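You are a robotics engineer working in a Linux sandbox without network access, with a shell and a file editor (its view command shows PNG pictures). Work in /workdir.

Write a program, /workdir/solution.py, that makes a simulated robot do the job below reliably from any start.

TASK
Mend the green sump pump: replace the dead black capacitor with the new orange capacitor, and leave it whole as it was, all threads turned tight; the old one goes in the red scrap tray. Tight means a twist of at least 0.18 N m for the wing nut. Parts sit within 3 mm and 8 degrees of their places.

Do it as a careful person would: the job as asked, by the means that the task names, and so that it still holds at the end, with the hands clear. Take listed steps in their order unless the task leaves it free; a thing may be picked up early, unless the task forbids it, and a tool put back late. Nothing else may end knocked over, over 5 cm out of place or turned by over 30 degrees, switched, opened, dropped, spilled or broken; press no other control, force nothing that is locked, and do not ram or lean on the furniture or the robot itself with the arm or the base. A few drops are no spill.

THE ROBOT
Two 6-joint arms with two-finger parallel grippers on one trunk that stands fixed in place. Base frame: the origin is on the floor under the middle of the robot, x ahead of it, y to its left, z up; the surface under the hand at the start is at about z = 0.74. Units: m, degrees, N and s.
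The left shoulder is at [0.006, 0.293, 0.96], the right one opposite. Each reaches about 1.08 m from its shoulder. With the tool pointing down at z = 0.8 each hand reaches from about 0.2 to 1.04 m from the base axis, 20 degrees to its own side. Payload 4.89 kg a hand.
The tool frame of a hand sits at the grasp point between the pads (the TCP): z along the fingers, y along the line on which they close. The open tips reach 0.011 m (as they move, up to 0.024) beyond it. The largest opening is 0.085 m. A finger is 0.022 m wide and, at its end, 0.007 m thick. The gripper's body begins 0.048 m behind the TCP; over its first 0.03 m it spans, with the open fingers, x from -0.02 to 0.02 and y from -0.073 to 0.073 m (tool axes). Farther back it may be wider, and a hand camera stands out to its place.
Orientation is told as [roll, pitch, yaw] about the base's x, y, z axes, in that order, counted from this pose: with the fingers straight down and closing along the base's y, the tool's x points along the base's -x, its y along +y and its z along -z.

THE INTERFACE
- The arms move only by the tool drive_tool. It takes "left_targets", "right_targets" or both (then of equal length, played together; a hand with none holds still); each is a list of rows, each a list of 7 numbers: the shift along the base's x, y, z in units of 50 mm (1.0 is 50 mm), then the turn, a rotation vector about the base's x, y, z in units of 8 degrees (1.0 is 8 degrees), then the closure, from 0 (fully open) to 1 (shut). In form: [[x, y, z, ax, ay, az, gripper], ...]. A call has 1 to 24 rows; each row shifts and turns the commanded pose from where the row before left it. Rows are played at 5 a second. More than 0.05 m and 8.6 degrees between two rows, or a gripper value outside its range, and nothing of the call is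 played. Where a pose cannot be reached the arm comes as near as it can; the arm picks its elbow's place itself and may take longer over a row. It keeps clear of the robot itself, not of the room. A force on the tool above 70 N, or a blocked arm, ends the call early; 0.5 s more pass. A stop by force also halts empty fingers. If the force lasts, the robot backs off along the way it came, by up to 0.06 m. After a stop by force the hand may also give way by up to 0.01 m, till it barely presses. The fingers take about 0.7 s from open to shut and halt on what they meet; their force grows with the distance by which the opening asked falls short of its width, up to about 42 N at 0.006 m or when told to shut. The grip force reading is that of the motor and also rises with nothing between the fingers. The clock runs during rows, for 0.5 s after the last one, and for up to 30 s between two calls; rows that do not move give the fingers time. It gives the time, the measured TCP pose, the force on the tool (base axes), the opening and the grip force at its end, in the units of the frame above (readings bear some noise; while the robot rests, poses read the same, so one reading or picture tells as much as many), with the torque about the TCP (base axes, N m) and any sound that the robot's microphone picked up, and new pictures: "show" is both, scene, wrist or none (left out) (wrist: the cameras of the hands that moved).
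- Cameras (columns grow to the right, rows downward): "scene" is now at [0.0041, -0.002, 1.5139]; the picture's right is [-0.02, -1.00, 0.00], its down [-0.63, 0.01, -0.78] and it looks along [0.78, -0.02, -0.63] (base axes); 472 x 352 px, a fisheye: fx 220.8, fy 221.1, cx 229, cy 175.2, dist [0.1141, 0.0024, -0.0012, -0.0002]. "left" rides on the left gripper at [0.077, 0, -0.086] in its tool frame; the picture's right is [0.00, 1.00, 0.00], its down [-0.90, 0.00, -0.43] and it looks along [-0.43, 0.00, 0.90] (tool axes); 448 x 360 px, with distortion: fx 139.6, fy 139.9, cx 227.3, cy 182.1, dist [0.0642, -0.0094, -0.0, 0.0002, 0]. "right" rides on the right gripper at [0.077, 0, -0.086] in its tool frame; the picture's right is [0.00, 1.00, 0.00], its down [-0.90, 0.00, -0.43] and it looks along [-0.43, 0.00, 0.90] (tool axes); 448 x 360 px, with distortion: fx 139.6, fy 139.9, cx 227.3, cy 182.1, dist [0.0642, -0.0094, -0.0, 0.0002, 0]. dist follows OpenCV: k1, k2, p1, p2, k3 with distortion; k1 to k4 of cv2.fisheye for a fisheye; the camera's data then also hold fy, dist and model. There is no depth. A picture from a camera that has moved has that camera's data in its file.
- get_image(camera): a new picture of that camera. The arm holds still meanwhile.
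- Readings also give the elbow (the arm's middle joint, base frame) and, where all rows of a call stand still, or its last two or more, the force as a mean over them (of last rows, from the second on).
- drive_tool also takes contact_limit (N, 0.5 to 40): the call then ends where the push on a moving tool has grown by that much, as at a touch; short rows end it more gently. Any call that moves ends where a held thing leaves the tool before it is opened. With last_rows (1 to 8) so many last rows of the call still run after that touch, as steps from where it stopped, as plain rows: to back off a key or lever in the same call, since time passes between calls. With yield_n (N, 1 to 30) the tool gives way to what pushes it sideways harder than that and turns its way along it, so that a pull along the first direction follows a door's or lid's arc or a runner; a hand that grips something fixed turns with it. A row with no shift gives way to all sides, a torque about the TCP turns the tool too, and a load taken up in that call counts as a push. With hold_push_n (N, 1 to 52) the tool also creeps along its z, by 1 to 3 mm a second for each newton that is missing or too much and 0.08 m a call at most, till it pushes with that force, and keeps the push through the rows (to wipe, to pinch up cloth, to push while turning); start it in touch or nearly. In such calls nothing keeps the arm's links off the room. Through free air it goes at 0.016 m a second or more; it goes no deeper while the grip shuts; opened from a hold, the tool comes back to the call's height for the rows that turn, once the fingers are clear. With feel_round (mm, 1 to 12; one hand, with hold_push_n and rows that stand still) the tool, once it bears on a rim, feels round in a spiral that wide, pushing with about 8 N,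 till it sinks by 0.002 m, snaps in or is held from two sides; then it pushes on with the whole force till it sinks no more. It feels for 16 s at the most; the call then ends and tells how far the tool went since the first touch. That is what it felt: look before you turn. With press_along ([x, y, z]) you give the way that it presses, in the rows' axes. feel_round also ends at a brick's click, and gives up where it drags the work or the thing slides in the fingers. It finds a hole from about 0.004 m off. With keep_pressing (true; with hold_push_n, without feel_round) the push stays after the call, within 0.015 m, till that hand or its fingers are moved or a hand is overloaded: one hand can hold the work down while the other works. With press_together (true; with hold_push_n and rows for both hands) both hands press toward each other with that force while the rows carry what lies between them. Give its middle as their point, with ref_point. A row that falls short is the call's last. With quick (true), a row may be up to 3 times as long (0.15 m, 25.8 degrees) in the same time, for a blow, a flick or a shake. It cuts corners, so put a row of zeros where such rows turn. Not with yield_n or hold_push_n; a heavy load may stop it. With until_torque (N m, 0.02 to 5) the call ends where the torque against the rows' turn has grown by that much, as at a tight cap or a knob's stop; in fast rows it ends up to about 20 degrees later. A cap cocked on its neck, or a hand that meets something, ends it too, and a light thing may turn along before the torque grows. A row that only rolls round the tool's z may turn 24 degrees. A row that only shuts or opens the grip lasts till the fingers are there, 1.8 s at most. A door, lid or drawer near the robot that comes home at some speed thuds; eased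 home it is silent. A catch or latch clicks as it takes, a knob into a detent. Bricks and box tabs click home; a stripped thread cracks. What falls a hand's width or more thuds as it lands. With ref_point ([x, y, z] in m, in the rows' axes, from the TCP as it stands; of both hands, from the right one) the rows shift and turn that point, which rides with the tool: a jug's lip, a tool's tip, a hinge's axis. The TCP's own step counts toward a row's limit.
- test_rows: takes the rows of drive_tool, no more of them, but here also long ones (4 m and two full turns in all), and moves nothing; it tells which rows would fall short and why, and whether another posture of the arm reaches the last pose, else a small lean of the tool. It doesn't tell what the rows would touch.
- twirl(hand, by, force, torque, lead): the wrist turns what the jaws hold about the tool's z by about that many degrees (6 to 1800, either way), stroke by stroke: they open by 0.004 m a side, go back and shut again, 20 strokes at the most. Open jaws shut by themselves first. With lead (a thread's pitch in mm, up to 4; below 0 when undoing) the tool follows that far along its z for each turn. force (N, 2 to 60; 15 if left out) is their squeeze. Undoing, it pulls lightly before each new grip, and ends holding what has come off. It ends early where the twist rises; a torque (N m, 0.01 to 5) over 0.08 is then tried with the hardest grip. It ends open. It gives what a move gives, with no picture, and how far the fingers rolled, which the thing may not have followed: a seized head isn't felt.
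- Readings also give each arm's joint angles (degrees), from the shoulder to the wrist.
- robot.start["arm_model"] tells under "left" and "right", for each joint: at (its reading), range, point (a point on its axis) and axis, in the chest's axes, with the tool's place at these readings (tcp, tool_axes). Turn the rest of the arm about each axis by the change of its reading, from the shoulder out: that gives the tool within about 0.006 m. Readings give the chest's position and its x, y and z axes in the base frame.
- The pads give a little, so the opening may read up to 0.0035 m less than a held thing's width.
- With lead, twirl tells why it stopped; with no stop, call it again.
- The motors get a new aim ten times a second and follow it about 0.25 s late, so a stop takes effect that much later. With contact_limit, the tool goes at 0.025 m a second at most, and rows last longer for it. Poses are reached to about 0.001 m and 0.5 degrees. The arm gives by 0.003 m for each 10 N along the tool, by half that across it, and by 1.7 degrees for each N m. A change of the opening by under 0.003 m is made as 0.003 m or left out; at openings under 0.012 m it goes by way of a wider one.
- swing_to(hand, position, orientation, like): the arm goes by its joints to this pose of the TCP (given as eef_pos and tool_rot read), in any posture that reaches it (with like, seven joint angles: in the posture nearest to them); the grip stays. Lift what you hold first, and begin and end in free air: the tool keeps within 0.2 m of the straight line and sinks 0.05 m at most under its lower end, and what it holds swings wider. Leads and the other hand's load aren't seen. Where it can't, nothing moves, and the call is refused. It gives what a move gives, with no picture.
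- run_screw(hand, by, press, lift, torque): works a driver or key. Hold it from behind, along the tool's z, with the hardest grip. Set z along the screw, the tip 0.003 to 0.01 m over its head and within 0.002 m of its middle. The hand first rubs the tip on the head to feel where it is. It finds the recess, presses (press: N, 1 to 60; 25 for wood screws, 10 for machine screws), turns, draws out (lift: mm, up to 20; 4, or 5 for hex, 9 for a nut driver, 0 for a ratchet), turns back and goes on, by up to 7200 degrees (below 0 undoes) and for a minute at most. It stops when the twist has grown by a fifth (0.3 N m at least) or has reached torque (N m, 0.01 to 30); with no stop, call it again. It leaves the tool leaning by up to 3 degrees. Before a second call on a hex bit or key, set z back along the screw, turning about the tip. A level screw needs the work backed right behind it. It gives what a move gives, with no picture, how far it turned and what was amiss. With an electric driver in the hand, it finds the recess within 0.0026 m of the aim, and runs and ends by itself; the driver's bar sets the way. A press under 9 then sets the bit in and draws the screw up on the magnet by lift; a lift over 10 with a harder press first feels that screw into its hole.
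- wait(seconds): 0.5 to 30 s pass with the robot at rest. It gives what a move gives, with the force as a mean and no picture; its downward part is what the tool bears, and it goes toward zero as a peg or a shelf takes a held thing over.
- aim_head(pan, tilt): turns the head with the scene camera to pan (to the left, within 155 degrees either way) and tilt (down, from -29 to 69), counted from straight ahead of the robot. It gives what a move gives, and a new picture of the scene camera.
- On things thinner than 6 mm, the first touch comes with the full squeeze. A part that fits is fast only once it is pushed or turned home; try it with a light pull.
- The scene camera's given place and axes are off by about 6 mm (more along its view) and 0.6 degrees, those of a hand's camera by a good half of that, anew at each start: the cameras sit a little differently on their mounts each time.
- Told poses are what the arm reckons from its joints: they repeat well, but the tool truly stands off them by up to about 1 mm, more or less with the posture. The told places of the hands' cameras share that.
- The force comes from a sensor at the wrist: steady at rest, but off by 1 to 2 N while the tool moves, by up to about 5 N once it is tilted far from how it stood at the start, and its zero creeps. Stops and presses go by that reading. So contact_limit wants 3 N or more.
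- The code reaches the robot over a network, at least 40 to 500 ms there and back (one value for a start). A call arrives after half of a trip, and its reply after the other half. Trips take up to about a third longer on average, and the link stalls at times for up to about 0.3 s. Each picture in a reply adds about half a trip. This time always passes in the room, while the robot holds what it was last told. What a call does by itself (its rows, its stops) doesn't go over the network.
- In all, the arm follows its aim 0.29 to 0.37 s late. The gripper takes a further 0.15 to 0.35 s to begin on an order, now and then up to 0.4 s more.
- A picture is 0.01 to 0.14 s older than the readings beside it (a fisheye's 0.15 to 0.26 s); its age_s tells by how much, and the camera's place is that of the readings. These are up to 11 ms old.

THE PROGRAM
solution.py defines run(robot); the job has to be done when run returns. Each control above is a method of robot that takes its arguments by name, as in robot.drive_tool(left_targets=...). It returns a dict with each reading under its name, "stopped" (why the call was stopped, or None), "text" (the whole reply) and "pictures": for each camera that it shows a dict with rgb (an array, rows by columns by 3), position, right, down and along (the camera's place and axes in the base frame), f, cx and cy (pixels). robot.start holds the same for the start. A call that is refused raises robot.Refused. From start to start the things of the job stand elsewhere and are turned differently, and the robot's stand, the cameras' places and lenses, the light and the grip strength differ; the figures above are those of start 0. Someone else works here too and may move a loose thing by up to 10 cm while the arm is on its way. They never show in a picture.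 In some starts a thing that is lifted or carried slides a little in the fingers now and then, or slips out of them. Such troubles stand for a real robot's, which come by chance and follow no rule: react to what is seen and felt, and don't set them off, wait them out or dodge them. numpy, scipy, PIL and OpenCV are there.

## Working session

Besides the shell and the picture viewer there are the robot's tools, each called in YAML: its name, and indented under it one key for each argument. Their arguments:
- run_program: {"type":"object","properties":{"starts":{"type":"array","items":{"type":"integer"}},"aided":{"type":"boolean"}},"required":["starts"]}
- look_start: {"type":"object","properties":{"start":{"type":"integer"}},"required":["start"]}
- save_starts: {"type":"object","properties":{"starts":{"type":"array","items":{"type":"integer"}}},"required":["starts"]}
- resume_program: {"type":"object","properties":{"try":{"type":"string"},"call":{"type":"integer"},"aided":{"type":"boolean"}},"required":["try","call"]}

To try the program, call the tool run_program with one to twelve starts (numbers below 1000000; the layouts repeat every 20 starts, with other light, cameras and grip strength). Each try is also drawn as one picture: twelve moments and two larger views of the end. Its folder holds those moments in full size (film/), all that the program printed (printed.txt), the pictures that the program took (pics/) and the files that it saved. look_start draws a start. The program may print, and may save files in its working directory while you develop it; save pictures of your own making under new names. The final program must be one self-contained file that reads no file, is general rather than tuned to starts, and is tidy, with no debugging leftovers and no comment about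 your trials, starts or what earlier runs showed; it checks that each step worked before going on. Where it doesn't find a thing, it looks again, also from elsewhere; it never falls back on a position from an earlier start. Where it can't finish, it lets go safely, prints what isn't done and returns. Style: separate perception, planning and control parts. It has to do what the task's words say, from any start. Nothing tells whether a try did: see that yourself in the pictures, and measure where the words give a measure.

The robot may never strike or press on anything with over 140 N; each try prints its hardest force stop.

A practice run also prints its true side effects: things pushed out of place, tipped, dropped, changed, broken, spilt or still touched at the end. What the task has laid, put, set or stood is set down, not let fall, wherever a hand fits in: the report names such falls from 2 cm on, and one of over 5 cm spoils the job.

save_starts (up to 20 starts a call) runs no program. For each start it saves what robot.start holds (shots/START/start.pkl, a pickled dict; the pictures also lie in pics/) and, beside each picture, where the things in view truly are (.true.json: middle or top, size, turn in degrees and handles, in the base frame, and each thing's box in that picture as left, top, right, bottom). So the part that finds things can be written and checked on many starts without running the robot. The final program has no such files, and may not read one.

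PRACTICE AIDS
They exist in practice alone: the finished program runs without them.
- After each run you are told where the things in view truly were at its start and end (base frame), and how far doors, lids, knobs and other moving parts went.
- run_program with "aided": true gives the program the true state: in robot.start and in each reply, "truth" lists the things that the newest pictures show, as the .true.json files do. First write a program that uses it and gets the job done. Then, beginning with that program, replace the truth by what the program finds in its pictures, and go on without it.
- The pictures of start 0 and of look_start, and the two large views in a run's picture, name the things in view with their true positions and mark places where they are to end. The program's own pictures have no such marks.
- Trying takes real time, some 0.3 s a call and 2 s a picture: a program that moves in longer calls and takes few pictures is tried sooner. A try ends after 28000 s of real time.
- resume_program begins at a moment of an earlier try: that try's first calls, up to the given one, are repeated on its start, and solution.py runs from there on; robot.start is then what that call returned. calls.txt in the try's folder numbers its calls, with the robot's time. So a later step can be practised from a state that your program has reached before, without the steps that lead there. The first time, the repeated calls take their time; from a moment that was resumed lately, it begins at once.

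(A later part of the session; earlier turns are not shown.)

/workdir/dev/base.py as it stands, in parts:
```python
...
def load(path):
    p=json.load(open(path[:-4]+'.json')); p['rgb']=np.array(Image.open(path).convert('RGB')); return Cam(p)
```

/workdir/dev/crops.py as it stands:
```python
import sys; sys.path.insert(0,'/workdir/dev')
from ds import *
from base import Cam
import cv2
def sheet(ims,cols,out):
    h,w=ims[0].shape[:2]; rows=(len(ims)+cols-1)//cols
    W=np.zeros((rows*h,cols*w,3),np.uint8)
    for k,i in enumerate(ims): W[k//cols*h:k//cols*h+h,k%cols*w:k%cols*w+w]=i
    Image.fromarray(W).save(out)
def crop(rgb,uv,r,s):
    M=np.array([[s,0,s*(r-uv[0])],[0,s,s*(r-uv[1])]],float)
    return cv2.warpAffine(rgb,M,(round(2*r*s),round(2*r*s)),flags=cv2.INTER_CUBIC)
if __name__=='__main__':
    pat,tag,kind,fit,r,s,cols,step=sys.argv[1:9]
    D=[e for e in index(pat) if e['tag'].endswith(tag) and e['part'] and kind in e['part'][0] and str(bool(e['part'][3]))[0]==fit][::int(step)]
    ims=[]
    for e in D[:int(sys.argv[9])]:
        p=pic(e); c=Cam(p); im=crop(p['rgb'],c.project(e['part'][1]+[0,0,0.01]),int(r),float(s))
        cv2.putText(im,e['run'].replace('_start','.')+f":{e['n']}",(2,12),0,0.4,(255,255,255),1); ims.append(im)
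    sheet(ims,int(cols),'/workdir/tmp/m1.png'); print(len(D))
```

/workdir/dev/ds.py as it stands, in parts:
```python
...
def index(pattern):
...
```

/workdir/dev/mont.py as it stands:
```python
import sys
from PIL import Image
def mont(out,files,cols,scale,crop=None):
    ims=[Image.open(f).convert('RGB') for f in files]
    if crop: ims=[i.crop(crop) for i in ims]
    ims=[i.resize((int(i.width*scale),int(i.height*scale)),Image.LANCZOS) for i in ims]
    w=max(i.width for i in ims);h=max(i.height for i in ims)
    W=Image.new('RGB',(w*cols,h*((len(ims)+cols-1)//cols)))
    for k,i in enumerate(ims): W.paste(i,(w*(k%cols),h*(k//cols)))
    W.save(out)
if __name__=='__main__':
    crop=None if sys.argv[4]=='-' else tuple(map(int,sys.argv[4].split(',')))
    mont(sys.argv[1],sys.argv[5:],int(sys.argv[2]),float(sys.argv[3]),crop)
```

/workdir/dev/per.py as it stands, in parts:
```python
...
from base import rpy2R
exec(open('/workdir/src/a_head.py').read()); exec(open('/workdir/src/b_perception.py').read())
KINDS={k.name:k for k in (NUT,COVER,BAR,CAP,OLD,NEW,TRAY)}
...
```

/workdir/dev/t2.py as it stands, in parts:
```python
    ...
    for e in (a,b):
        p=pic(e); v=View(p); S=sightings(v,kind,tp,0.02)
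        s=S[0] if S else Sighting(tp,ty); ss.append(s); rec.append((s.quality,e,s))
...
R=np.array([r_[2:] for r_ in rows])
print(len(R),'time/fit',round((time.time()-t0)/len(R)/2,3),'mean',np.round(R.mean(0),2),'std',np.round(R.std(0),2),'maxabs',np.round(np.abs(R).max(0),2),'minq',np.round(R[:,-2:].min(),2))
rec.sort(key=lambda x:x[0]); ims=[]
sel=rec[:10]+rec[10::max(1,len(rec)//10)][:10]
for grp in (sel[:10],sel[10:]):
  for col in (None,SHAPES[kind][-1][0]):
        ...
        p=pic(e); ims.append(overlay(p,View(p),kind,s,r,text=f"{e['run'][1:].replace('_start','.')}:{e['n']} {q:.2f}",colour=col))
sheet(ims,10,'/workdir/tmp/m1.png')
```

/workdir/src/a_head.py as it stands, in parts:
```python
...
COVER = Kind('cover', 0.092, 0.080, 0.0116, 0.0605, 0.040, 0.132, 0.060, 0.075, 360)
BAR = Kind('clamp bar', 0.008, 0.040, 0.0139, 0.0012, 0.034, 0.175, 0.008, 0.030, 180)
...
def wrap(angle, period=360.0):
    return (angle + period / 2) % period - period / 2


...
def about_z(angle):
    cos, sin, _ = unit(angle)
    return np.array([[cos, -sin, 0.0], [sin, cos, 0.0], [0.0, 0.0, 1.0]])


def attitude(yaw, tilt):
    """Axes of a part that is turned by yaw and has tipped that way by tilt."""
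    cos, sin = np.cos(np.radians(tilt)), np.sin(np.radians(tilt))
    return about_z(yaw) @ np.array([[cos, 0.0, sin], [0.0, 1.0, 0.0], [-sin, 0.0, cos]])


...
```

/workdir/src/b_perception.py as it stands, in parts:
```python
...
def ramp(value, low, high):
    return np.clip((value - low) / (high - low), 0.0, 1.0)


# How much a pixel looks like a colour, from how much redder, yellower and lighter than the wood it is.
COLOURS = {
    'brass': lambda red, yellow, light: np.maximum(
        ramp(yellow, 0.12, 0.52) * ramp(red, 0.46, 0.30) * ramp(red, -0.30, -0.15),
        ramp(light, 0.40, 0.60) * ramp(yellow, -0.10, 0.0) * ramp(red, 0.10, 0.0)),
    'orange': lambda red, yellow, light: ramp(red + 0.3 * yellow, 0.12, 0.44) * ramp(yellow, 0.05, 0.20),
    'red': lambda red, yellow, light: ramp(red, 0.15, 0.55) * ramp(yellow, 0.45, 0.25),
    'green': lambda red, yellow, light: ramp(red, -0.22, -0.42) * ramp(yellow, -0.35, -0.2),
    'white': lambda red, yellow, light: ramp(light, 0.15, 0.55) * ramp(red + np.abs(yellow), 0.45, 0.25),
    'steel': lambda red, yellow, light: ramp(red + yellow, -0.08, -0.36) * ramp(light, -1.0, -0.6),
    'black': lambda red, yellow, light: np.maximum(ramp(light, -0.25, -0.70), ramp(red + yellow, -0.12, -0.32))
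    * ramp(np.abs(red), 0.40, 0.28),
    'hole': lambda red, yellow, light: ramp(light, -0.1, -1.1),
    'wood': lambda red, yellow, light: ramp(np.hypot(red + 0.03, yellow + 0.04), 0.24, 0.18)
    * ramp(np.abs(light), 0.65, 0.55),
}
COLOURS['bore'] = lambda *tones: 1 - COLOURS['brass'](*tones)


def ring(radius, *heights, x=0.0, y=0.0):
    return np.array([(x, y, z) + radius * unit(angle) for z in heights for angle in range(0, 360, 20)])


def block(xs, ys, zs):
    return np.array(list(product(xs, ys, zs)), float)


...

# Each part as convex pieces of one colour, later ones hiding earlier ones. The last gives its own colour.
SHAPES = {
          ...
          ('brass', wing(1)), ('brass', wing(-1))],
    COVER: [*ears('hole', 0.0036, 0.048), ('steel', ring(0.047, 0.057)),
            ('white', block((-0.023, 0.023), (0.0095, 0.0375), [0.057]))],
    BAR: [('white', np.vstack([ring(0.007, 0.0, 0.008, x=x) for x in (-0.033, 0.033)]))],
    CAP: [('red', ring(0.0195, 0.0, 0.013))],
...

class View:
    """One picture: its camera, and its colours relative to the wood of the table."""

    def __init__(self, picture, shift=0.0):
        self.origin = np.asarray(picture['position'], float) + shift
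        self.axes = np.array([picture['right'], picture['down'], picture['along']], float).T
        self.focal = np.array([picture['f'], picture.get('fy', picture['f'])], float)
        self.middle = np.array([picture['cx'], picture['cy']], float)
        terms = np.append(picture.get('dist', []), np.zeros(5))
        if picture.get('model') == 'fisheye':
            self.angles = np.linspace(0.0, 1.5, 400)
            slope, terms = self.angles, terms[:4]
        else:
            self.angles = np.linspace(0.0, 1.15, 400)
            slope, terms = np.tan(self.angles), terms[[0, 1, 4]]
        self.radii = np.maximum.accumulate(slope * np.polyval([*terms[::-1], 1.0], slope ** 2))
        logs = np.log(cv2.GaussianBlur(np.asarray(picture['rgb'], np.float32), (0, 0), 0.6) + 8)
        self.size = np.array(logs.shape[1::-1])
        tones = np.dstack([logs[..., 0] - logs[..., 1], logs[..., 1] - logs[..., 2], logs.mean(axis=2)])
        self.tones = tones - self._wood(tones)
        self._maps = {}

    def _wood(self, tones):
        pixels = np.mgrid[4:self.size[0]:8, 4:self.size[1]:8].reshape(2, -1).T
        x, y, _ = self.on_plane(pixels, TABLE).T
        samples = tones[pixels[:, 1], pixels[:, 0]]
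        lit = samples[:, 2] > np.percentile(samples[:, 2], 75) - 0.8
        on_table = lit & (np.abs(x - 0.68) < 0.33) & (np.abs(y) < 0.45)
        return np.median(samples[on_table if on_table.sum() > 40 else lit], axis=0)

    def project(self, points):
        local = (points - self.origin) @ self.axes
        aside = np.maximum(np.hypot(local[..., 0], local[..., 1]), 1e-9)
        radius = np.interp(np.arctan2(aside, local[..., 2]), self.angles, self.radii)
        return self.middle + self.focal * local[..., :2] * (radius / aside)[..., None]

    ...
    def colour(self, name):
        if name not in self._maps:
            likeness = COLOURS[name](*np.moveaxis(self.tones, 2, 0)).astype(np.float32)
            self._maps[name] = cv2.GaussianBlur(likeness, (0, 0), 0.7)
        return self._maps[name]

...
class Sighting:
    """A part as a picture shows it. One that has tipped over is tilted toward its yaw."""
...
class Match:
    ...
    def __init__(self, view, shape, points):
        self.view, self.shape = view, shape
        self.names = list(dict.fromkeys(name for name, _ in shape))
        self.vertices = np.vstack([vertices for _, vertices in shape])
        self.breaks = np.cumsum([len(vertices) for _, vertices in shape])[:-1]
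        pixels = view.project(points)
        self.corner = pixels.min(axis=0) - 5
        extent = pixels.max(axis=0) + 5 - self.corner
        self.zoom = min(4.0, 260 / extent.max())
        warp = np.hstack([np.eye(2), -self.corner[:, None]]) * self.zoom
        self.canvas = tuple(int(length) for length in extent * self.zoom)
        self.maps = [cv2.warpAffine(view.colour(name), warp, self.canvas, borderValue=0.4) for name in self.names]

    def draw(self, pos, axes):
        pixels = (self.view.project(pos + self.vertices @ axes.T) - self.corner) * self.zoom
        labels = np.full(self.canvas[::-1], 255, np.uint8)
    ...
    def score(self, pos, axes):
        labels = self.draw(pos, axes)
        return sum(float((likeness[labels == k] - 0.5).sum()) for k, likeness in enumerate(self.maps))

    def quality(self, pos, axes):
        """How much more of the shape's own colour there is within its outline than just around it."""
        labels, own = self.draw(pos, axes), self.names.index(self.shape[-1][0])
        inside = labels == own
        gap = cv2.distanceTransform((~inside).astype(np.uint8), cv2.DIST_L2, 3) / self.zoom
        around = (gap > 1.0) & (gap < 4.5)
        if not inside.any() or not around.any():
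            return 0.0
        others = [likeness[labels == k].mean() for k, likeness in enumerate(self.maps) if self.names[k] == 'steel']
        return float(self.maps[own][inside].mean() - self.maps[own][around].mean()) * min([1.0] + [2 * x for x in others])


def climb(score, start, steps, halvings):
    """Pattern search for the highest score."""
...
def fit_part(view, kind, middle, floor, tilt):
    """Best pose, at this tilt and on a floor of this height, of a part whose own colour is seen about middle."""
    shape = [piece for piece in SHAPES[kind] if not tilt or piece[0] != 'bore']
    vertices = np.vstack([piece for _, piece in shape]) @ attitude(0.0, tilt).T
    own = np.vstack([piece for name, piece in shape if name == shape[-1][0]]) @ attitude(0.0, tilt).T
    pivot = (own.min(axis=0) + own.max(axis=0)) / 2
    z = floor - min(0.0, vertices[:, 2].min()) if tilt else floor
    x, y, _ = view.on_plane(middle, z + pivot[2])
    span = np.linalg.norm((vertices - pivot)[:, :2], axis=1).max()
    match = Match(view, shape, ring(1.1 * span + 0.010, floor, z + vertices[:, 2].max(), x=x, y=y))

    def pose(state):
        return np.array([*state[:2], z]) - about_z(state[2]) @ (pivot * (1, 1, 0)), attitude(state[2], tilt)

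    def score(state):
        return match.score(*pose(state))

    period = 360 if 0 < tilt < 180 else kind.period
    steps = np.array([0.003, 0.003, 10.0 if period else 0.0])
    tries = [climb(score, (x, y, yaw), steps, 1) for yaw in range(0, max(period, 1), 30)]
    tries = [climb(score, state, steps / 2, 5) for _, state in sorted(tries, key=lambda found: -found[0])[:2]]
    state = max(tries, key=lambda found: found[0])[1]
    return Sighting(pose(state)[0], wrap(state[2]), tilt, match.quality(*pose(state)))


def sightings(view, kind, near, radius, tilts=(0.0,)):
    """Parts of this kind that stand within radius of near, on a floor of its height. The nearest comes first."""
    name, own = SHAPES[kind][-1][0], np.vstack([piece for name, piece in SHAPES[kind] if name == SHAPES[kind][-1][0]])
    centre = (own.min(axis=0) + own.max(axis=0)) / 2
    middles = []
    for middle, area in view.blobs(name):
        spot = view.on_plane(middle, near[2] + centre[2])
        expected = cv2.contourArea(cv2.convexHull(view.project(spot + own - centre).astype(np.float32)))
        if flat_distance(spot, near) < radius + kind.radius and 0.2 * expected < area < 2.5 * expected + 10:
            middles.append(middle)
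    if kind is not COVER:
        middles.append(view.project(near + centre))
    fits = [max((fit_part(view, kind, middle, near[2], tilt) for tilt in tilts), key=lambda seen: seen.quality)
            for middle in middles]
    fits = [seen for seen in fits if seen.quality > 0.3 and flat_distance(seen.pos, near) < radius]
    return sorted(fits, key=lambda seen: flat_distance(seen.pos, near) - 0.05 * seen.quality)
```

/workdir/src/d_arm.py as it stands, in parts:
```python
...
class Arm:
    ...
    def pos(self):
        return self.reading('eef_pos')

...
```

View /workdir/tmp/m1.png

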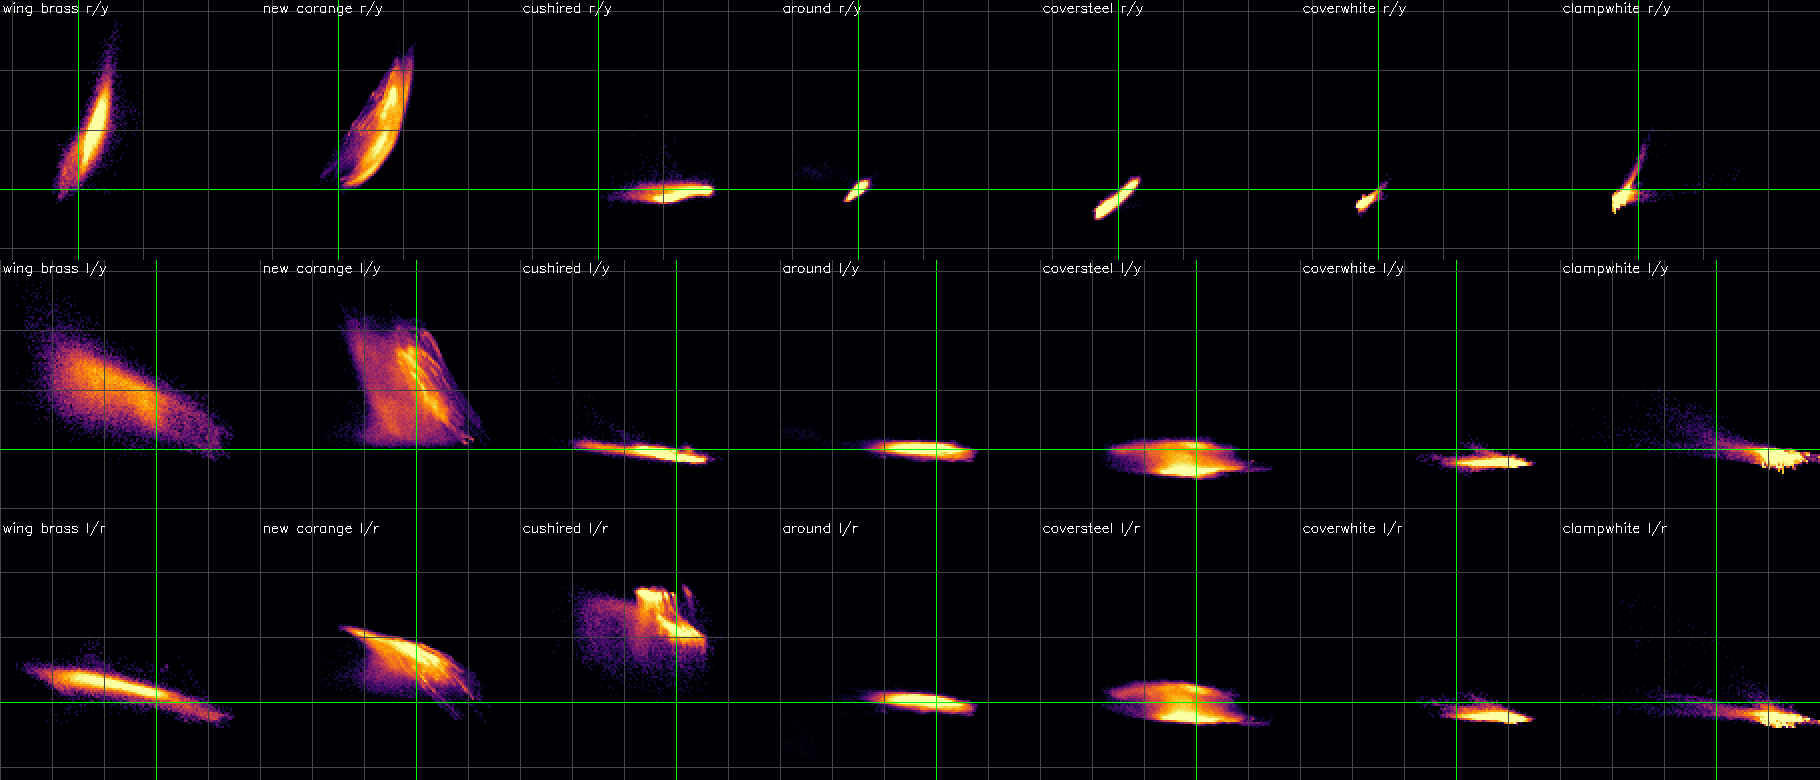

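```bash
cd /workdir && python3 - <<'E'
s=open('src/b_perception.py').read()
a=s.index('COLOURS = {'); b=s.index("COLOURS['bore']")
s=s[:a]+'''COLOURS = {
    'brass': lambda red, yellow, light, glare: ramp(yellow - red + 0.2 * np.maximum(light, 0), 0.05, 0.30)
    * ramp(red + 0.22 * light, 0.24, 0.14) * ramp(red, -0.30, -0.18),
    'orange': lambda red, yellow, light, glare: ramp(red + 0.22 * light + 0.1 * yellow, 0.10, 0.34)
    * ramp(yellow, 0.0, 0.10),
    'red': lambda red, yellow, light, glare: ramp(red, 0.12, 0.48) * ramp(yellow, 0.25, 0.12),
    'green': lambda red, yellow, light, glare: ramp(red - yellow, -0.12, -0.36) * ramp(red, -0.15, -0.28),
    'white': lambda red, yellow, light, glare: ramp(light - 0.7 * glare, 0.08, 0.42) * ramp(red + yellow, 0.25, 0.10),
    'steel': lambda red, yellow, light, glare: ramp(red + yellow, -0.02, -0.26) * ramp(light, -1.0, -0.7),
    'black': lambda red, yellow, light, glare: ramp(np.abs(red), 0.36, 0.26)
    * np.maximum(ramp(light, -0.25, -0.70), ramp(red + yellow, -0.06, -0.24) * ramp(light, 0.35, 0.15)),
    'hole': lambda red, yellow, light, glare: ramp(light, -0.1, -1.1),
    'wood': lambda red, yellow, light, glare: ramp(np.abs(red - yellow), 0.10, 0.06)
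    * ramp(np.abs(red + yellow + 0.05), 0.28, 0.22) * ramp(np.abs(light - glare + 0.1), 0.55, 0.45),
}
'''+s[b:]
s=s.replace("""        self.tones = tones - self._wood(tones)
""","""        red, yellow, light = np.moveaxis(tones - self._wood(tones), 2, 0)
        glare = np.maximum(cv2.morphologyEx(light, cv2.MORPH_OPEN, np.ones((41, 41))) + 0.1, 0.0)
        self.tones = red, yellow, light, glare
""")
s=s.replace("COLOURS[name](*np.moveaxis(self.tones, 2, 0))","COLOURS[name](*self.tones)")
open('src/b_perception.py','w').write(s)
s=open('dev/t2.py').read()
s=s.replace("rec.sort(","""runs=np.array([r_[0] for r_ in rows]); C=np.vstack([R[runs==u]-R[runs==u].mean(0) for u in set(runs)]); print('within run std',np.round(C.std(0)[:4],2),'max',np.round(np.abs(C).max(0)[:4],2))
pickle.dump(rows,open(f'/workdir/tmp/rows_{sys.argv[1]}{sys.argv[2]}.pkl','wb'))
rec.sort(""").replace("sel=rec[:10]+rec[10::max(1,len(rec)//10)][:10]","sel=rec[:6]+rec[6::max(1,len(rec)//4)][:4]").replace("(sel[:10],sel[10:])","(sel,)").replace("'/workdir/tmp/m1.png'","f'/workdir/tmp/o_{sys.argv[1]}{sys.argv[2]}.png'")
open('dev/t2.py','w').write(s)
E
cd dev; cat > all2.sh <<'E'
(for a in "nut T 26" "nut F 26" "cover F 75" "bar F 52"; do echo $a $(python3 t2.py $a); done) > /workdir/tmp/a1.txt &
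(for a in "bar T 52" "cush T 36" "cush F 36" "new F 36" "cover T 75"; do echo $a $(python3 t2.py $a); done) > /workdir/tmp/a2.txt; wait; cat /workdir/tmp/a[12].txt
E
bash all2.sh; cd ..; python3 dev/mont.py tmp/m1.png 1 1 - tmp/o_nutT.png tmp/o_nutF.png tmp/o_coverF.png tmp/o_barF.png
```

```text
nut T 26 75 time/fit 0.087 mean [-0.01 0.08 0.31 -0.46 0.17 0.82 0.73 0.72] std [0.56 0.49 2.39 1.79 2.13 2.15 0.07 0.04] maxabs [1.7 1.69 6.2 4.14 5.31 5.62 0.83 0.81] minq 0.48 within run std [0.2 0.24 0.16 0.38] max [0.5 0.57 0.43 0.86]
nut F 26 44 time/fit 0.078 mean [-0.08 0.2 -0.13 -0.72 -0.11 0.35 0.8 0.81] std [0.69 0.59 2.56 1.78 1.34 1.23 0.03 0.03] maxabs [1.73 1.85 6.53 3.62 3.06 3.31 0.85 0.86] minq 0.69 within run std [0.25 0.3 0.14 0.14] max [0.67 0.64 0.34 0.42]
cover F 75 17 time/fit 0.11 mean [-0.7 0.43 1.16 0.06 1.1 -5.26 0.32 0.34] std [ 0.71 1.15 1.75 1.37 3.53 14.06 0.34 0.3 ] maxabs [ 1.91 2.87 4.62 3.07 15. 45. 0.73 0.68] minq 0.0 within run std [0.07 0.57 0.57 0.07] max [0.23 1.91 1.91 0.24]
bar F 52 15 time/fit 0.064 mean [-0.05 1.12 -0.49 -0.58 0.17 0.06 0.77 0.87] std [0.65 0.67 2.46 1.72 0.3 0.28 0.09 0.03] maxabs [1.69 2.37 6.56 3.55 0.94 0.94 0.88 0.91] minq 0.54 within run std [0. 0. 0. 0.] max [0. 0. 0. 0.]
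bar T 52 24 time/fit 0.068 mean [-0.16 0.8 -0.08 -0.4 0.04 -0.1 0.82 0.8 ] std [0.51 0.49 2.11 1.78 0.26 0.38 0.03 0.04] maxabs [1.29 1.69 6.39 3.49 0.62 1.25 0.86 0.86] minq 0.71 within run std [0. 0. 0. 0.] max [0. 0. 0. 0.]
cush T 36 24 time/fit 0.023 mean [ 0.06 -0.01 1.05 -0.52 0. 0. 0.88 0.88] std [0.5 0.38 2.53 1.77 0. 0. 0.04 0.03] maxabs [1.42 0.84 6.37 3.82 0. 0. 0.91 0.91] minq 0.73 within run std [0. 0. 0. 0.] max [0. 0. 0. 0.]
cush F 36 16 time/fit 0.024 mean [ 0.29 -0.13 1.38 -0.63 0. 0. 0.9 0.9 ] std [0.71 0.59 2.76 1.63 0. 0. 0.02 0.06] maxabs [1.83 1.28 5.53 3.29 0. 0. 0.93 0.93] minq 0.69 within run std [0.11 0.08 0.01 0.01] max [0.3 0.22 0.04 0.02]
new F 36 10 time/fit 0.026 mean [ 0.03 0.32 -0.45 -1.09 0. 0. 0.82 0.85] std [0.51 0.54 2.96 1.78 0. 0. 0.08 0.05] maxabs [1.15 1.05 6.05 4.12 0. 0. 0.9 0.91] minq 0.64 within run std [0.07 0.05 0.11 0.01] max [0.15 0.12 0.24 0.03]
cover T 75 24 time/fit 0.108 mean [-0.25 2.02 2.29 -0.03 8.8 0.66 0.32 0.14] std [ 1.01 1.51 1.8 0.91 8.58 10.83 0.27 0.24] maxabs [ 2.11 5.04 6.3 2.11 25. 41.25 0.66 0.67] minq 0.0 within run std [0. 0. 0. 0.] max [0. 0. 0. 0.]
```

View /workdir/tmp/m1.png

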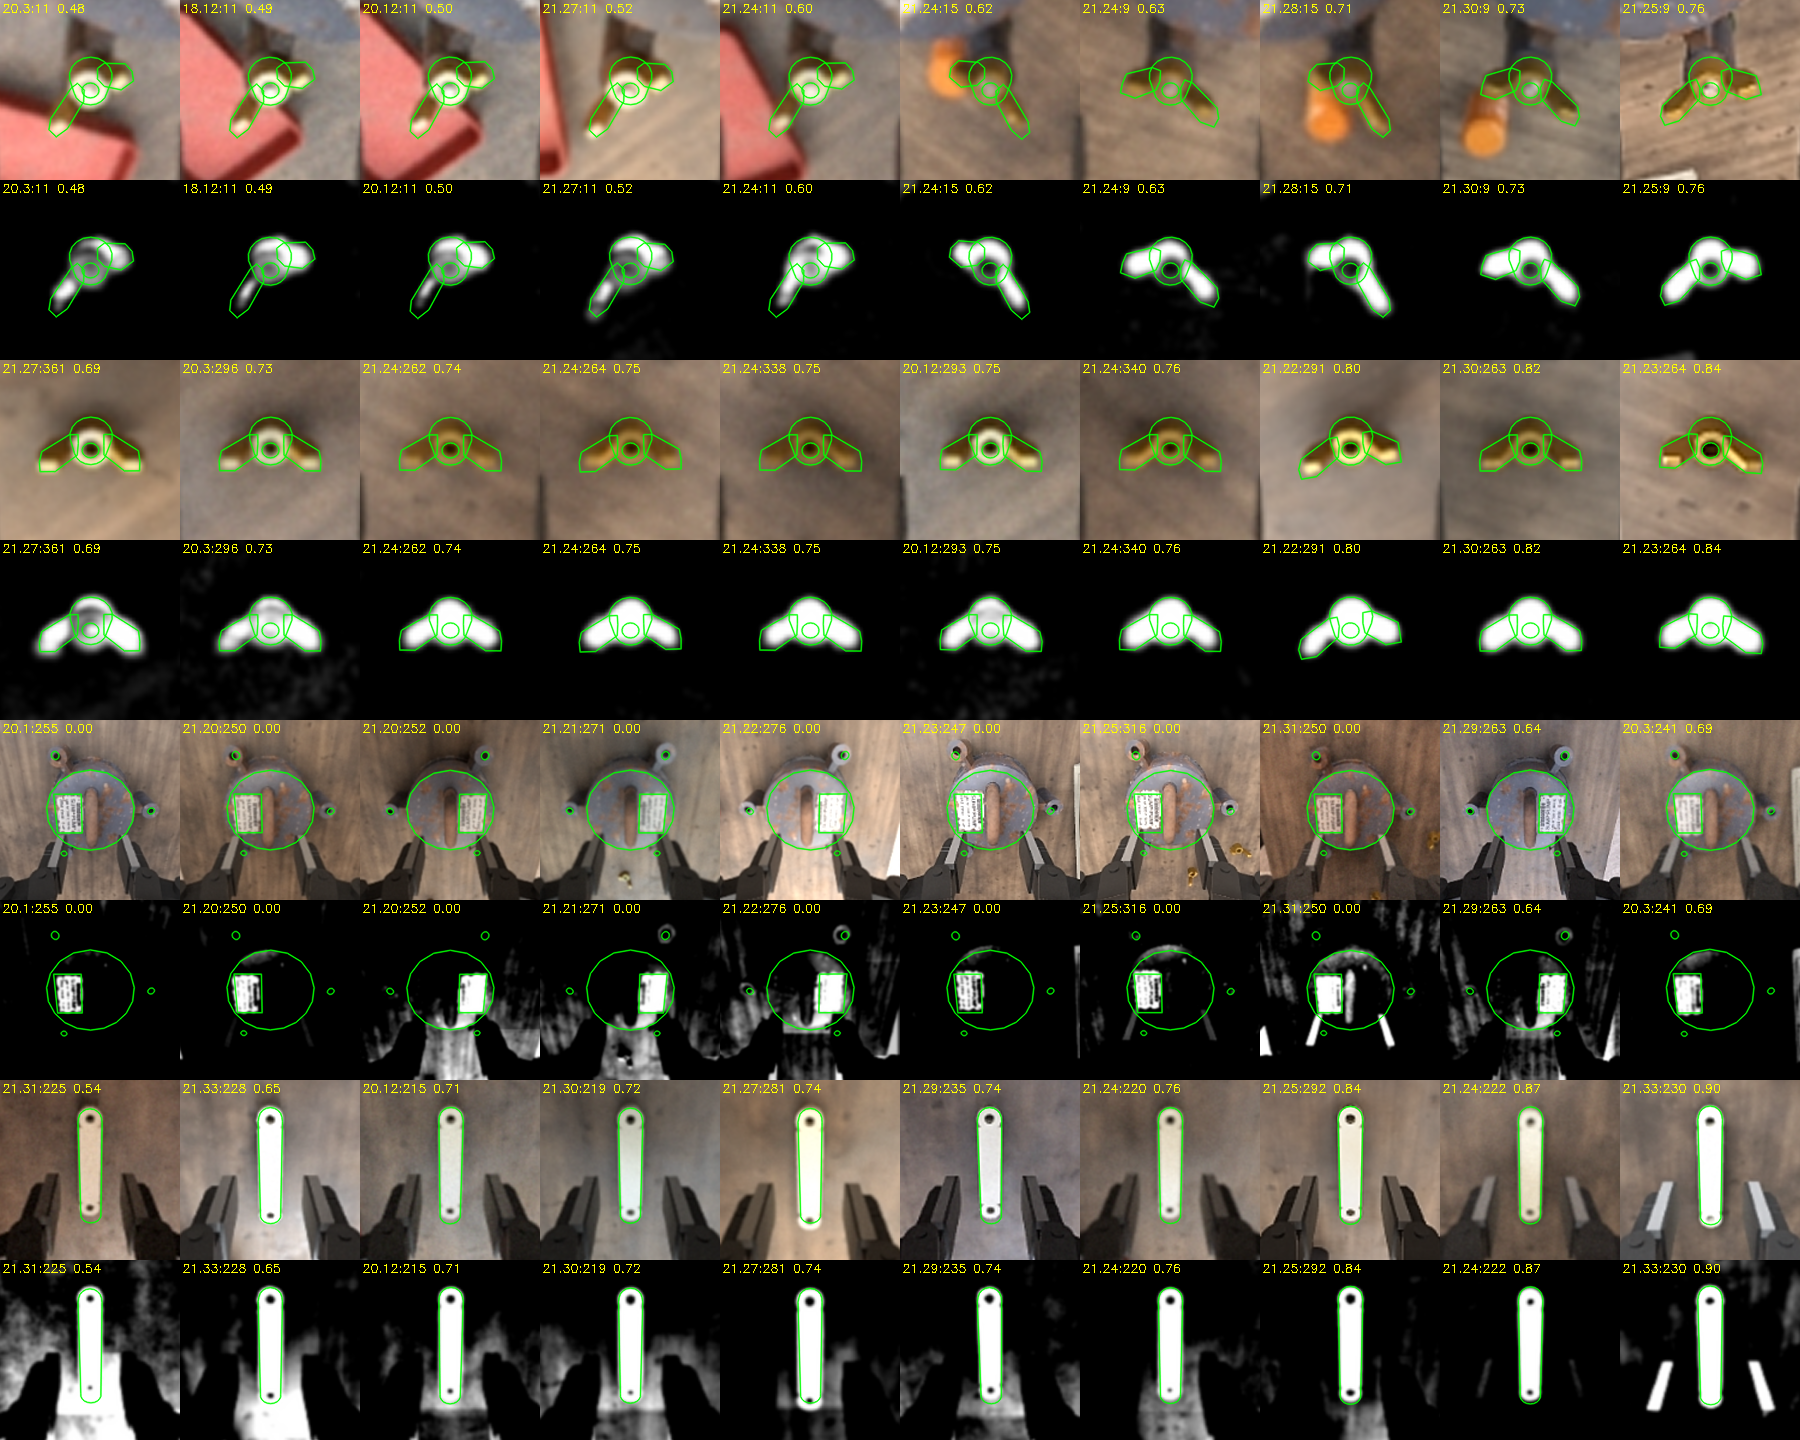

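```bash
cd /workdir && python3 - <<'E'
s=open('src/b_perception.py').read()
s=s.replace("""ramp(light - 0.7 * glare, 0.08, 0.42) * ramp(red + yellow, 0.25, 0.10)""","""ramp(light - glare, -0.05, 0.55) * ramp(np.abs(red - yellow), 0.30, 0.15)""")
s=s.replace("""        glare = np.maximum(cv2.morphologyEx(light, cv2.MORPH_OPEN, np.ones((41, 41))) + 0.1, 0.0)
""","""        glare = cv2.medianBlur(np.uint8(ramp(light, -0.1, 0.9) * 255), 71) / 255 - 0.1
""")
s=s.replace("""        self.maps = [cv2.warpAffine(view.colour(name), warp, self.canvas, borderValue=0.4) for name in self.names]
""","""        self.maps = [cv2.warpAffine(view.colour(name), warp, self.canvas, borderValue=0.4) for name in self.names]
        self.gains = [likeness - cv2.GaussianBlur(likeness, (0, 0), SIG * self.zoom) + WREG * (likeness - 0.5)
                      for likeness in self.maps]
""")
s=s.replace("""sum(float((likeness[labels == k] - 0.5).sum()) for k, likeness in enumerate(self.maps))""","""sum(float(gain[labels == k].sum()) for k, gain in enumerate(self.gains))""")
s=s.replace("""        others = [likeness[labels == k].mean() for k, likeness in enumerate(self.maps) if self.names[k] == 'steel']
        return float(self.maps[own][inside].mean() - self.maps[own][around].mean()) * min([1.0] + [2 * x for x in others])""","""        return float(self.maps[own][inside].mean() - self.maps[own][around].mean())""")
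s=s.replace("def sightings(view, kind, near, radius, tilts=(0.0,)):","def sightings(view, kind, near, yaw, radius, tilts=(0.0,)):")
s=s.replace("""    if kind is not COVER:
        middles.append(view.project(near + centre))""","""    middles.append(view.project(near + about_z(yaw) @ centre))""")
s=s.replace("seen.quality > 0.3 and","seen.quality > 0.2 and")
s=s.replace("""    BAR: [('white', np.vstack([ring(0.007, 0.0, 0.008, x=x) for x in (-0.033, 0.033)]))],""","""    BAR: [('white', np.vstack([ring(0.007, 0.008, x=x) for x in (-0.033, 0.033)]))],""")
s=s.replace("class View:","import os\nSIG=float(os.environ.get('SIG',3));WREG=float(os.environ.get('WREG',0.15))\nclass View:")
open('src/b_perception.py','w').write(s)
s=open('dev/t2.py').read()
s=s.replace("sightings(v,kind,tp,0.02)","sightings(v,kind,tp,ty,0.02)")
s=s.replace("print(len(R),'time/fit'","""ref=pickle.load(open('/workdir/tmp/rows_nutT.pkl','rb')) if sys.argv[1:3]!=['nut','T'] else rows
Q=np.array([np.array(r_[2:6])-np.mean([x[2:6] for x in ref if x[0]==r_[0]],0) for r_ in rows])
print('n',len(R),'vs nuts: mean',np.round(Q.mean(0),2),'std',np.round(Q.std(0),2),'max',np.round(np.abs(Q).max(0),1),'yaw std/max',np.round(R[:,4:6].std(),1),np.round(np.abs(R[:,4:6]).max(),1),'q',np.round(np.percentile(R[:,-2:],[0,10,50]),2))
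if 0: print(len(R),'time/fit'""").replace("; print('within run std',np.round(C.std(0)[:4],2),'max',np.round(np.abs(C).max(0)[:4],2))","")
open('dev/t2.py','w').write(s)
E
cd dev; bash all2.sh; cd ..; python3 dev/mont.py tmp/m1.png 1 1 - tmp/o_coverT.png tmp/o_coverF.png tmp/o_barF.png
```

```text
nut T 26 n 75 vs nuts: mean [ 0. 0. -0. 0.] std [0.19 0.2 0.18 0.36] max [0.5 0.5 0.5 0.8] yaw std/max 1.9 5.0 q [0.48 0.67 0.72]
nut F 26 n 44 vs nuts: mean [-0.09 0.11 -0.14 -0.02] std [0.38 0.36 0.19 0.27] max [1. 1.1 0.6 0.9] yaw std/max 0.9 2.8 q [0.68 0.77 0.81]
cover F 75 n 17 vs nuts: mean [-0.86 0.23 1.05 -0.28] std [0.56 0.48 1.03 0.98] max [2.3 1.4 4.9 4. ] yaw std/max 3.5 17.5 q [0.41 0.46 0.57]
bar F 52 n 15 vs nuts: mean [ 0.04 0.54 1.37 -0.03] std [0.42 0.46 1.09 0.17] max [0.9 1.3 4.8 0.3] yaw std/max 0.3 0.6 q [0.75 0.78 0.83]
bar T 52 n 24 vs nuts: mean [-0.08 0.5 1.74 0.01] std [0.12 0.25 1.22 0.17] max [0.3 1. 5. 0.4] yaw std/max 0.4 1.2 q [0.69 0.73 0.78]
cush T 36 n 24 vs nuts: mean [ 0.09 -0.14 0.64 -0.05] std [0.25 0.13 0.24 0.15] max [1. 0.4 1. 0.4] yaw std/max 0.0 0.0 q [0.72 0.85 0.89]
cush F 36 n 16 vs nuts: mean [ 0.36 -0.21 0.92 0.03] std [0.38 0.36 0.16 0.31] max [1.3 0.9 1.2 1. ] yaw std/max 0.0 0.0 q [0.66 0.87 0.91]
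new F 36 n 10 vs nuts: mean [ 0.03 0.35 0.62 -0.14] std [0.56 0.58 0.47 0.36] max [1.4 1.6 1.2 0.7] yaw std/max 0.0 0.0 q [0.64 0.75 0.86]
cover T 75 n 24 vs nuts: mean [-0.95 0.77 1.88 -0. ] std [0.77 0.75 0.81 0.98] max [3.9 3.2 3.5 3.4] yaw std/max 16.0 49.7 q [0. 0.26 0.54]
```

View /workdir/tmp/m1.png

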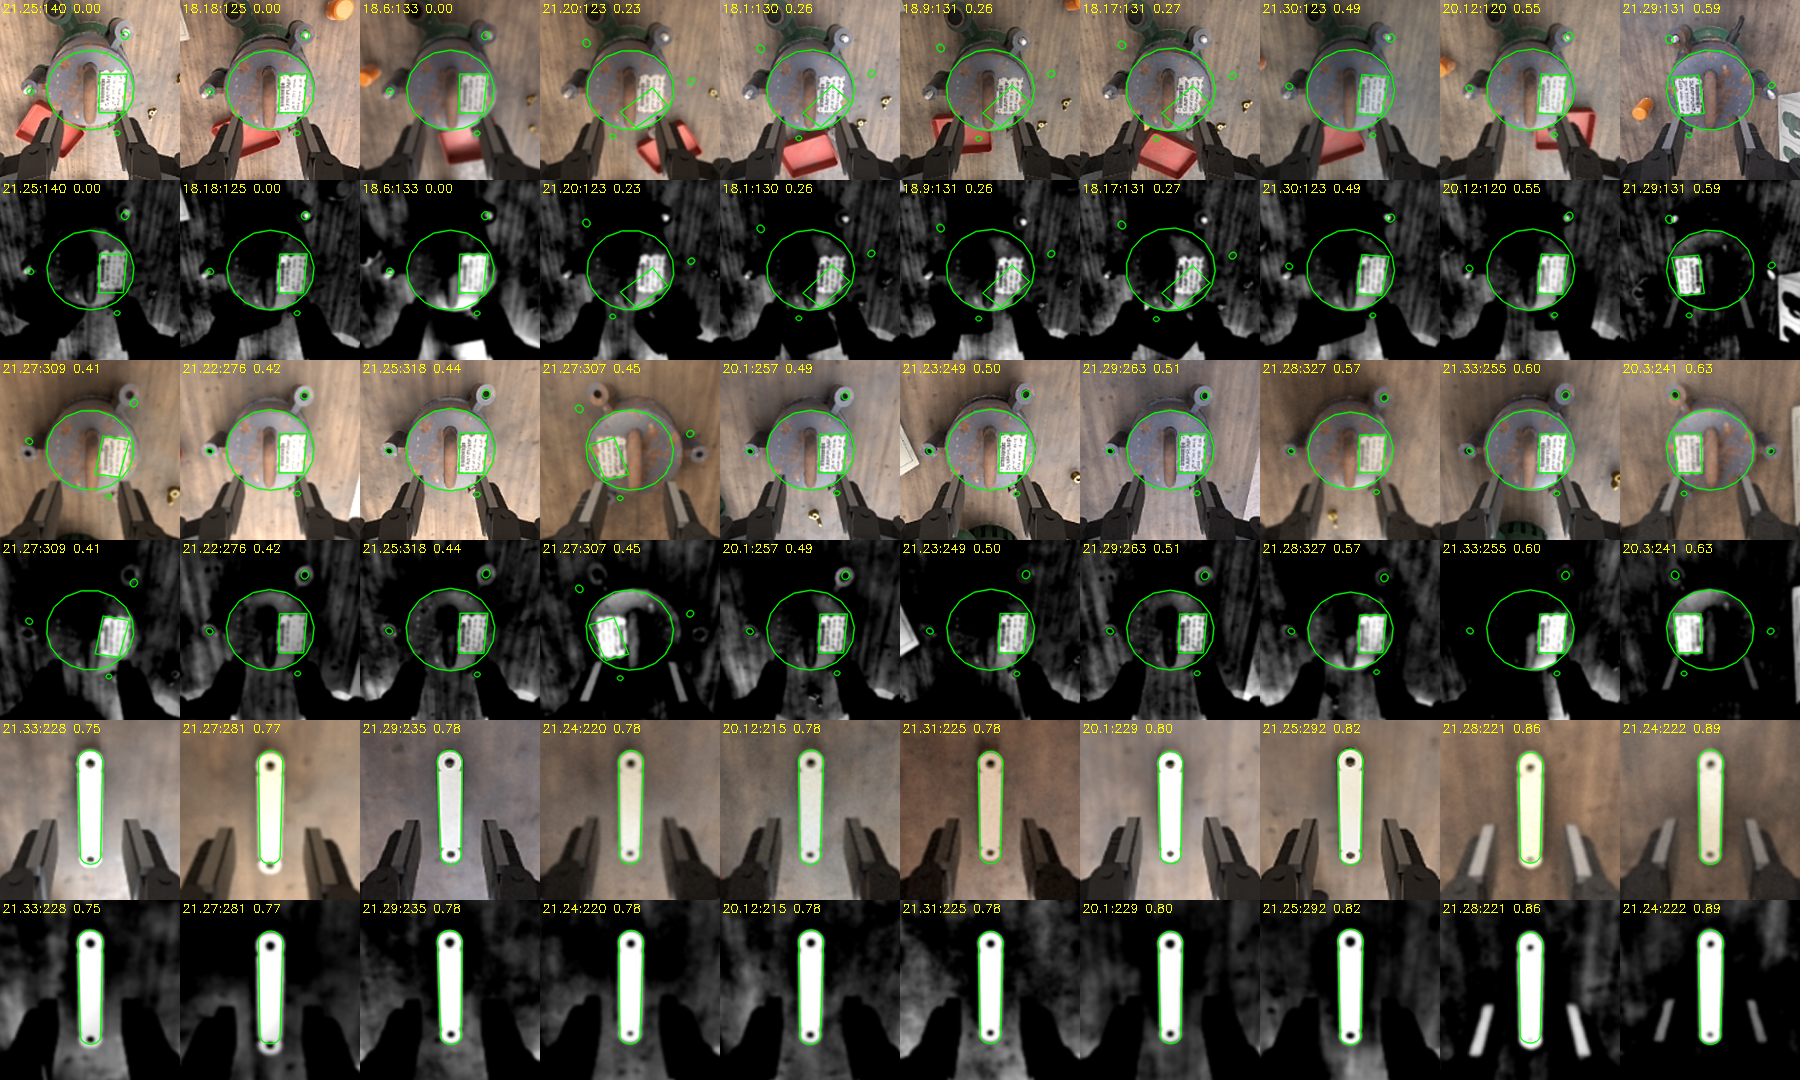

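```bash
cd /workdir && python3 - <<'E'
s=open('src/b_perception.py').read()
s=s.replace("""COLOURS['bore'] = lambda *tones: 1 - COLOURS['brass'](*tones)
""","""COLOURS['bore'] = lambda *tones: 1 - COLOURS['brass'](*tones)
COLOURS['rust'] = lambda *tones: 1 - COLOURS['steel'](*tones)
""")
s=s.replace("""('steel', ring(0.047, 0.057)),
""","""('steel', ring(0.047, 0.057)),
            ('rust', np.vstack([block((-x, x), (-0.0055, 0.0055), [z]) for x, z in HANDLE])),
""")
s=s.replace("# Each part as convex","HANDLE = ((0.033, 0.057), (0.030, 0.075), (0.020, 0.087), (0.008, 0.091))\n\n# Each part as convex")
s=s.replace("""        return np.array([*state[:2], z]) - about_z(state[2]) @ (pivot * (1, 1, 0)), attitude(state[2], tilt)

    def score(state):
        return match.score(*pose(state))
""","""        x, y, yaw, scale = state
        return np.array([x, y, z + pivot[2]]) - scale * about_z(yaw) @ pivot, scale * attitude(yaw, tilt)

    def score(state):
        return match.score(*pose(state)) if abs(state[3] - 1) < 0.1 else -np.inf
""")
s=s.replace("""    steps = np.array([0.003, 0.003, 10.0 if period else 0.0])
    tries = [climb(score, (x, y, yaw), steps, 1) for yaw in range(0, max(period, 1), 30)]
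    tries = [climb(score, state, steps / 2, 5) for _, state in sorted(tries, key=lambda found: -found[0])[:2]]
    state = max(tries, key=lambda found: found[0])[1]
    return Sighting(pose(state)[0], wrap(state[2]), tilt, match.quality(*pose(state)))""","""    turn = 8.0 if period else 0.0
    tries = [climb(score, (x, y, yaw, 1.0), (0.003, 0.003, turn, 0.0), 1) for yaw in range(0, max(period, 1), 30)]
    tries = [climb(score, state, (0.0015, 0.0015, turn / 2, 0.04), 5)
             for _, state in sorted(tries, key=lambda found: -found[0])[:2]]
    state = max(tries, key=lambda found: found[0])[1]
    return Sighting(pose((*state[:3], 1.0))[0], wrap(state[2]), tilt, match.quality(*pose(state)))""")
open('src/b_perception.py','w').write(s)
E
cd dev; bash all2.sh; cd ..; python3 dev/mont.py tmp/m1.png 1 1 - tmp/o_coverT.png tmp/o_coverF.png
```

```text
nut T 26 n 75 vs nuts: mean [ 0. -0. 0. 0.] std [0.25 0.18 0.22 0.37] max [0.7 0.4 0.5 0.9] yaw std/max 1.8 6.0 q [0.51 0.68 0.73]
nut F 26 n 44 vs nuts: mean [-0.08 0.12 -0.12 -0.03] std [0.38 0.37 0.25 0.28] max [1. 1.1 0.6 1. ] yaw std/max 1.0 3.0 q [0.67 0.81 0.83]
cover F 75 n 17 vs nuts: mean [-0.57 0.28 0.47 -0.13] std [0.69 0.45 0.53 0.3 ] max [2.7 1.3 1.7 0.7] yaw std/max 0.4 1.0 q [0.43 0.51 0.58]
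bar F 52 n 15 vs nuts: mean [-0.01 0.55 0.45 -0.06] std [0.41 0.44 0.3 0.2 ] max [0.9 1.2 0.8 0.4] yaw std/max 0.3 0.8 q [0.74 0.78 0.82]
bar T 52 n 24 vs nuts: mean [-0.04 0.4 0.64 0.01] std [0.15 0.28 0.39 0.14] max [0.4 0.9 1.3 0.3] yaw std/max 0.3 1.0 q [0.69 0.75 0.8 ]
cush T 36 n 24 vs nuts: mean [ 0.08 -0.19 0.63 -0.08] std [0.12 0.15 0.25 0.15] max [0.4 0.5 1. 0.5] yaw std/max 0.0 0.0 q [0.88 0.88 0.9 ]
cush F 36 n 16 vs nuts: mean [ 0.31 -0.33 0.89 -0.05] std [0.3 0.33 0.27 0.18] max [0.9 0.9 1.3 0.3] yaw std/max 0.0 0.0 q [0.88 0.91 0.93]
new F 36 n 10 vs nuts: mean [ 0.11 0.22 0.14 -0.12] std [0.39 0.43 0.36 0.28] max [0.8 0.7 0.6 0.5] yaw std/max 0.0 0.0 q [0.64 0.77 0.9 ]
cover T 75 n 24 vs nuts: mean [-0.28 0.56 0.76 -0.05] std [0.71 0.48 0.66 0.3 ] max [1.8 1.3 1.9 0.9] yaw std/max 1.1 4.0 q [0.36 0.46 0.54]
```

View /workdir/tmp/m1.png

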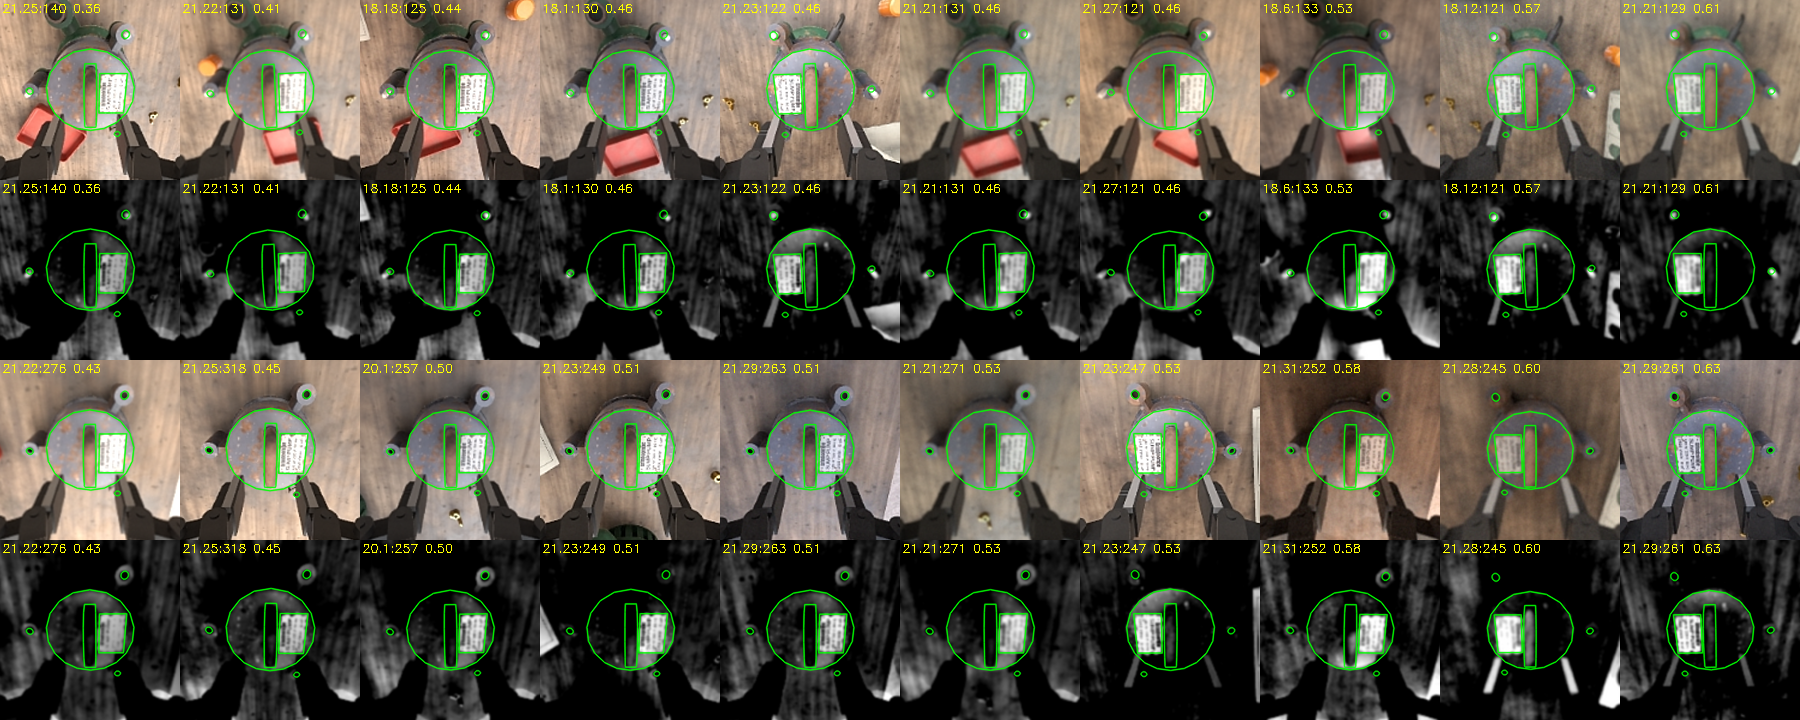

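```bash
cd /workdir && python3 - <<'E'
s=open('src/b_perception.py').read()
s=s.replace("""    return Sighting(pose((*state[:3], 1.0))[0], wrap(state[2]), tilt, match.quality(*pose(state)))""","""    pos, axes = pose(state)
    return Sighting(np.append(pos[:2], z), wrap(state[2]), tilt, match.quality(pos, axes))""")
open('src/b_perception.py','w').write(s)
E
cd dev; python3 t2.py cover F 75; python3 t2.py cover T 75; cat > t5.py <<'E'
from per import *
D=[e for e in index('021*') if e['tag']=='survey']
ims=[]
for r in sys.argv[1:]:
    for e in [e for e in D if e['run'].endswith(r)]:
        p=pic(e); v=View(p); c=v.colour
        m=np.dstack([np.maximum(np.maximum(c('red'),c('orange')),c('brass')),np.maximum(np.maximum(c('green'),0.5*c('orange')),c('brass')),0.7*c('wood')])
        ims+=[cv2.resize(i,(448,336)) for i in (p['rgb'],(m*255).astype(np.uint8))]
sheet(ims,4,'/workdir/tmp/m1.png')
E
python3 t5.py 22 31 29
```

```text
n 17 vs nuts: mean [-0.41  0.25  0.47 -0.15] std [0.32 0.43 0.53 0.28] max [1.2 1.2 1.7 0.6] yaw std/max 0.4 1.0 q [0.43 0.51 0.58]
n 24 vs nuts: mean [-0.19  0.57  0.75 -0.13] std [0.24 0.47 0.67 0.29] max [0.7 1.4 2.  0.7] yaw std/max 1.1 4.0 q [0.36 0.46 0.54]
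```

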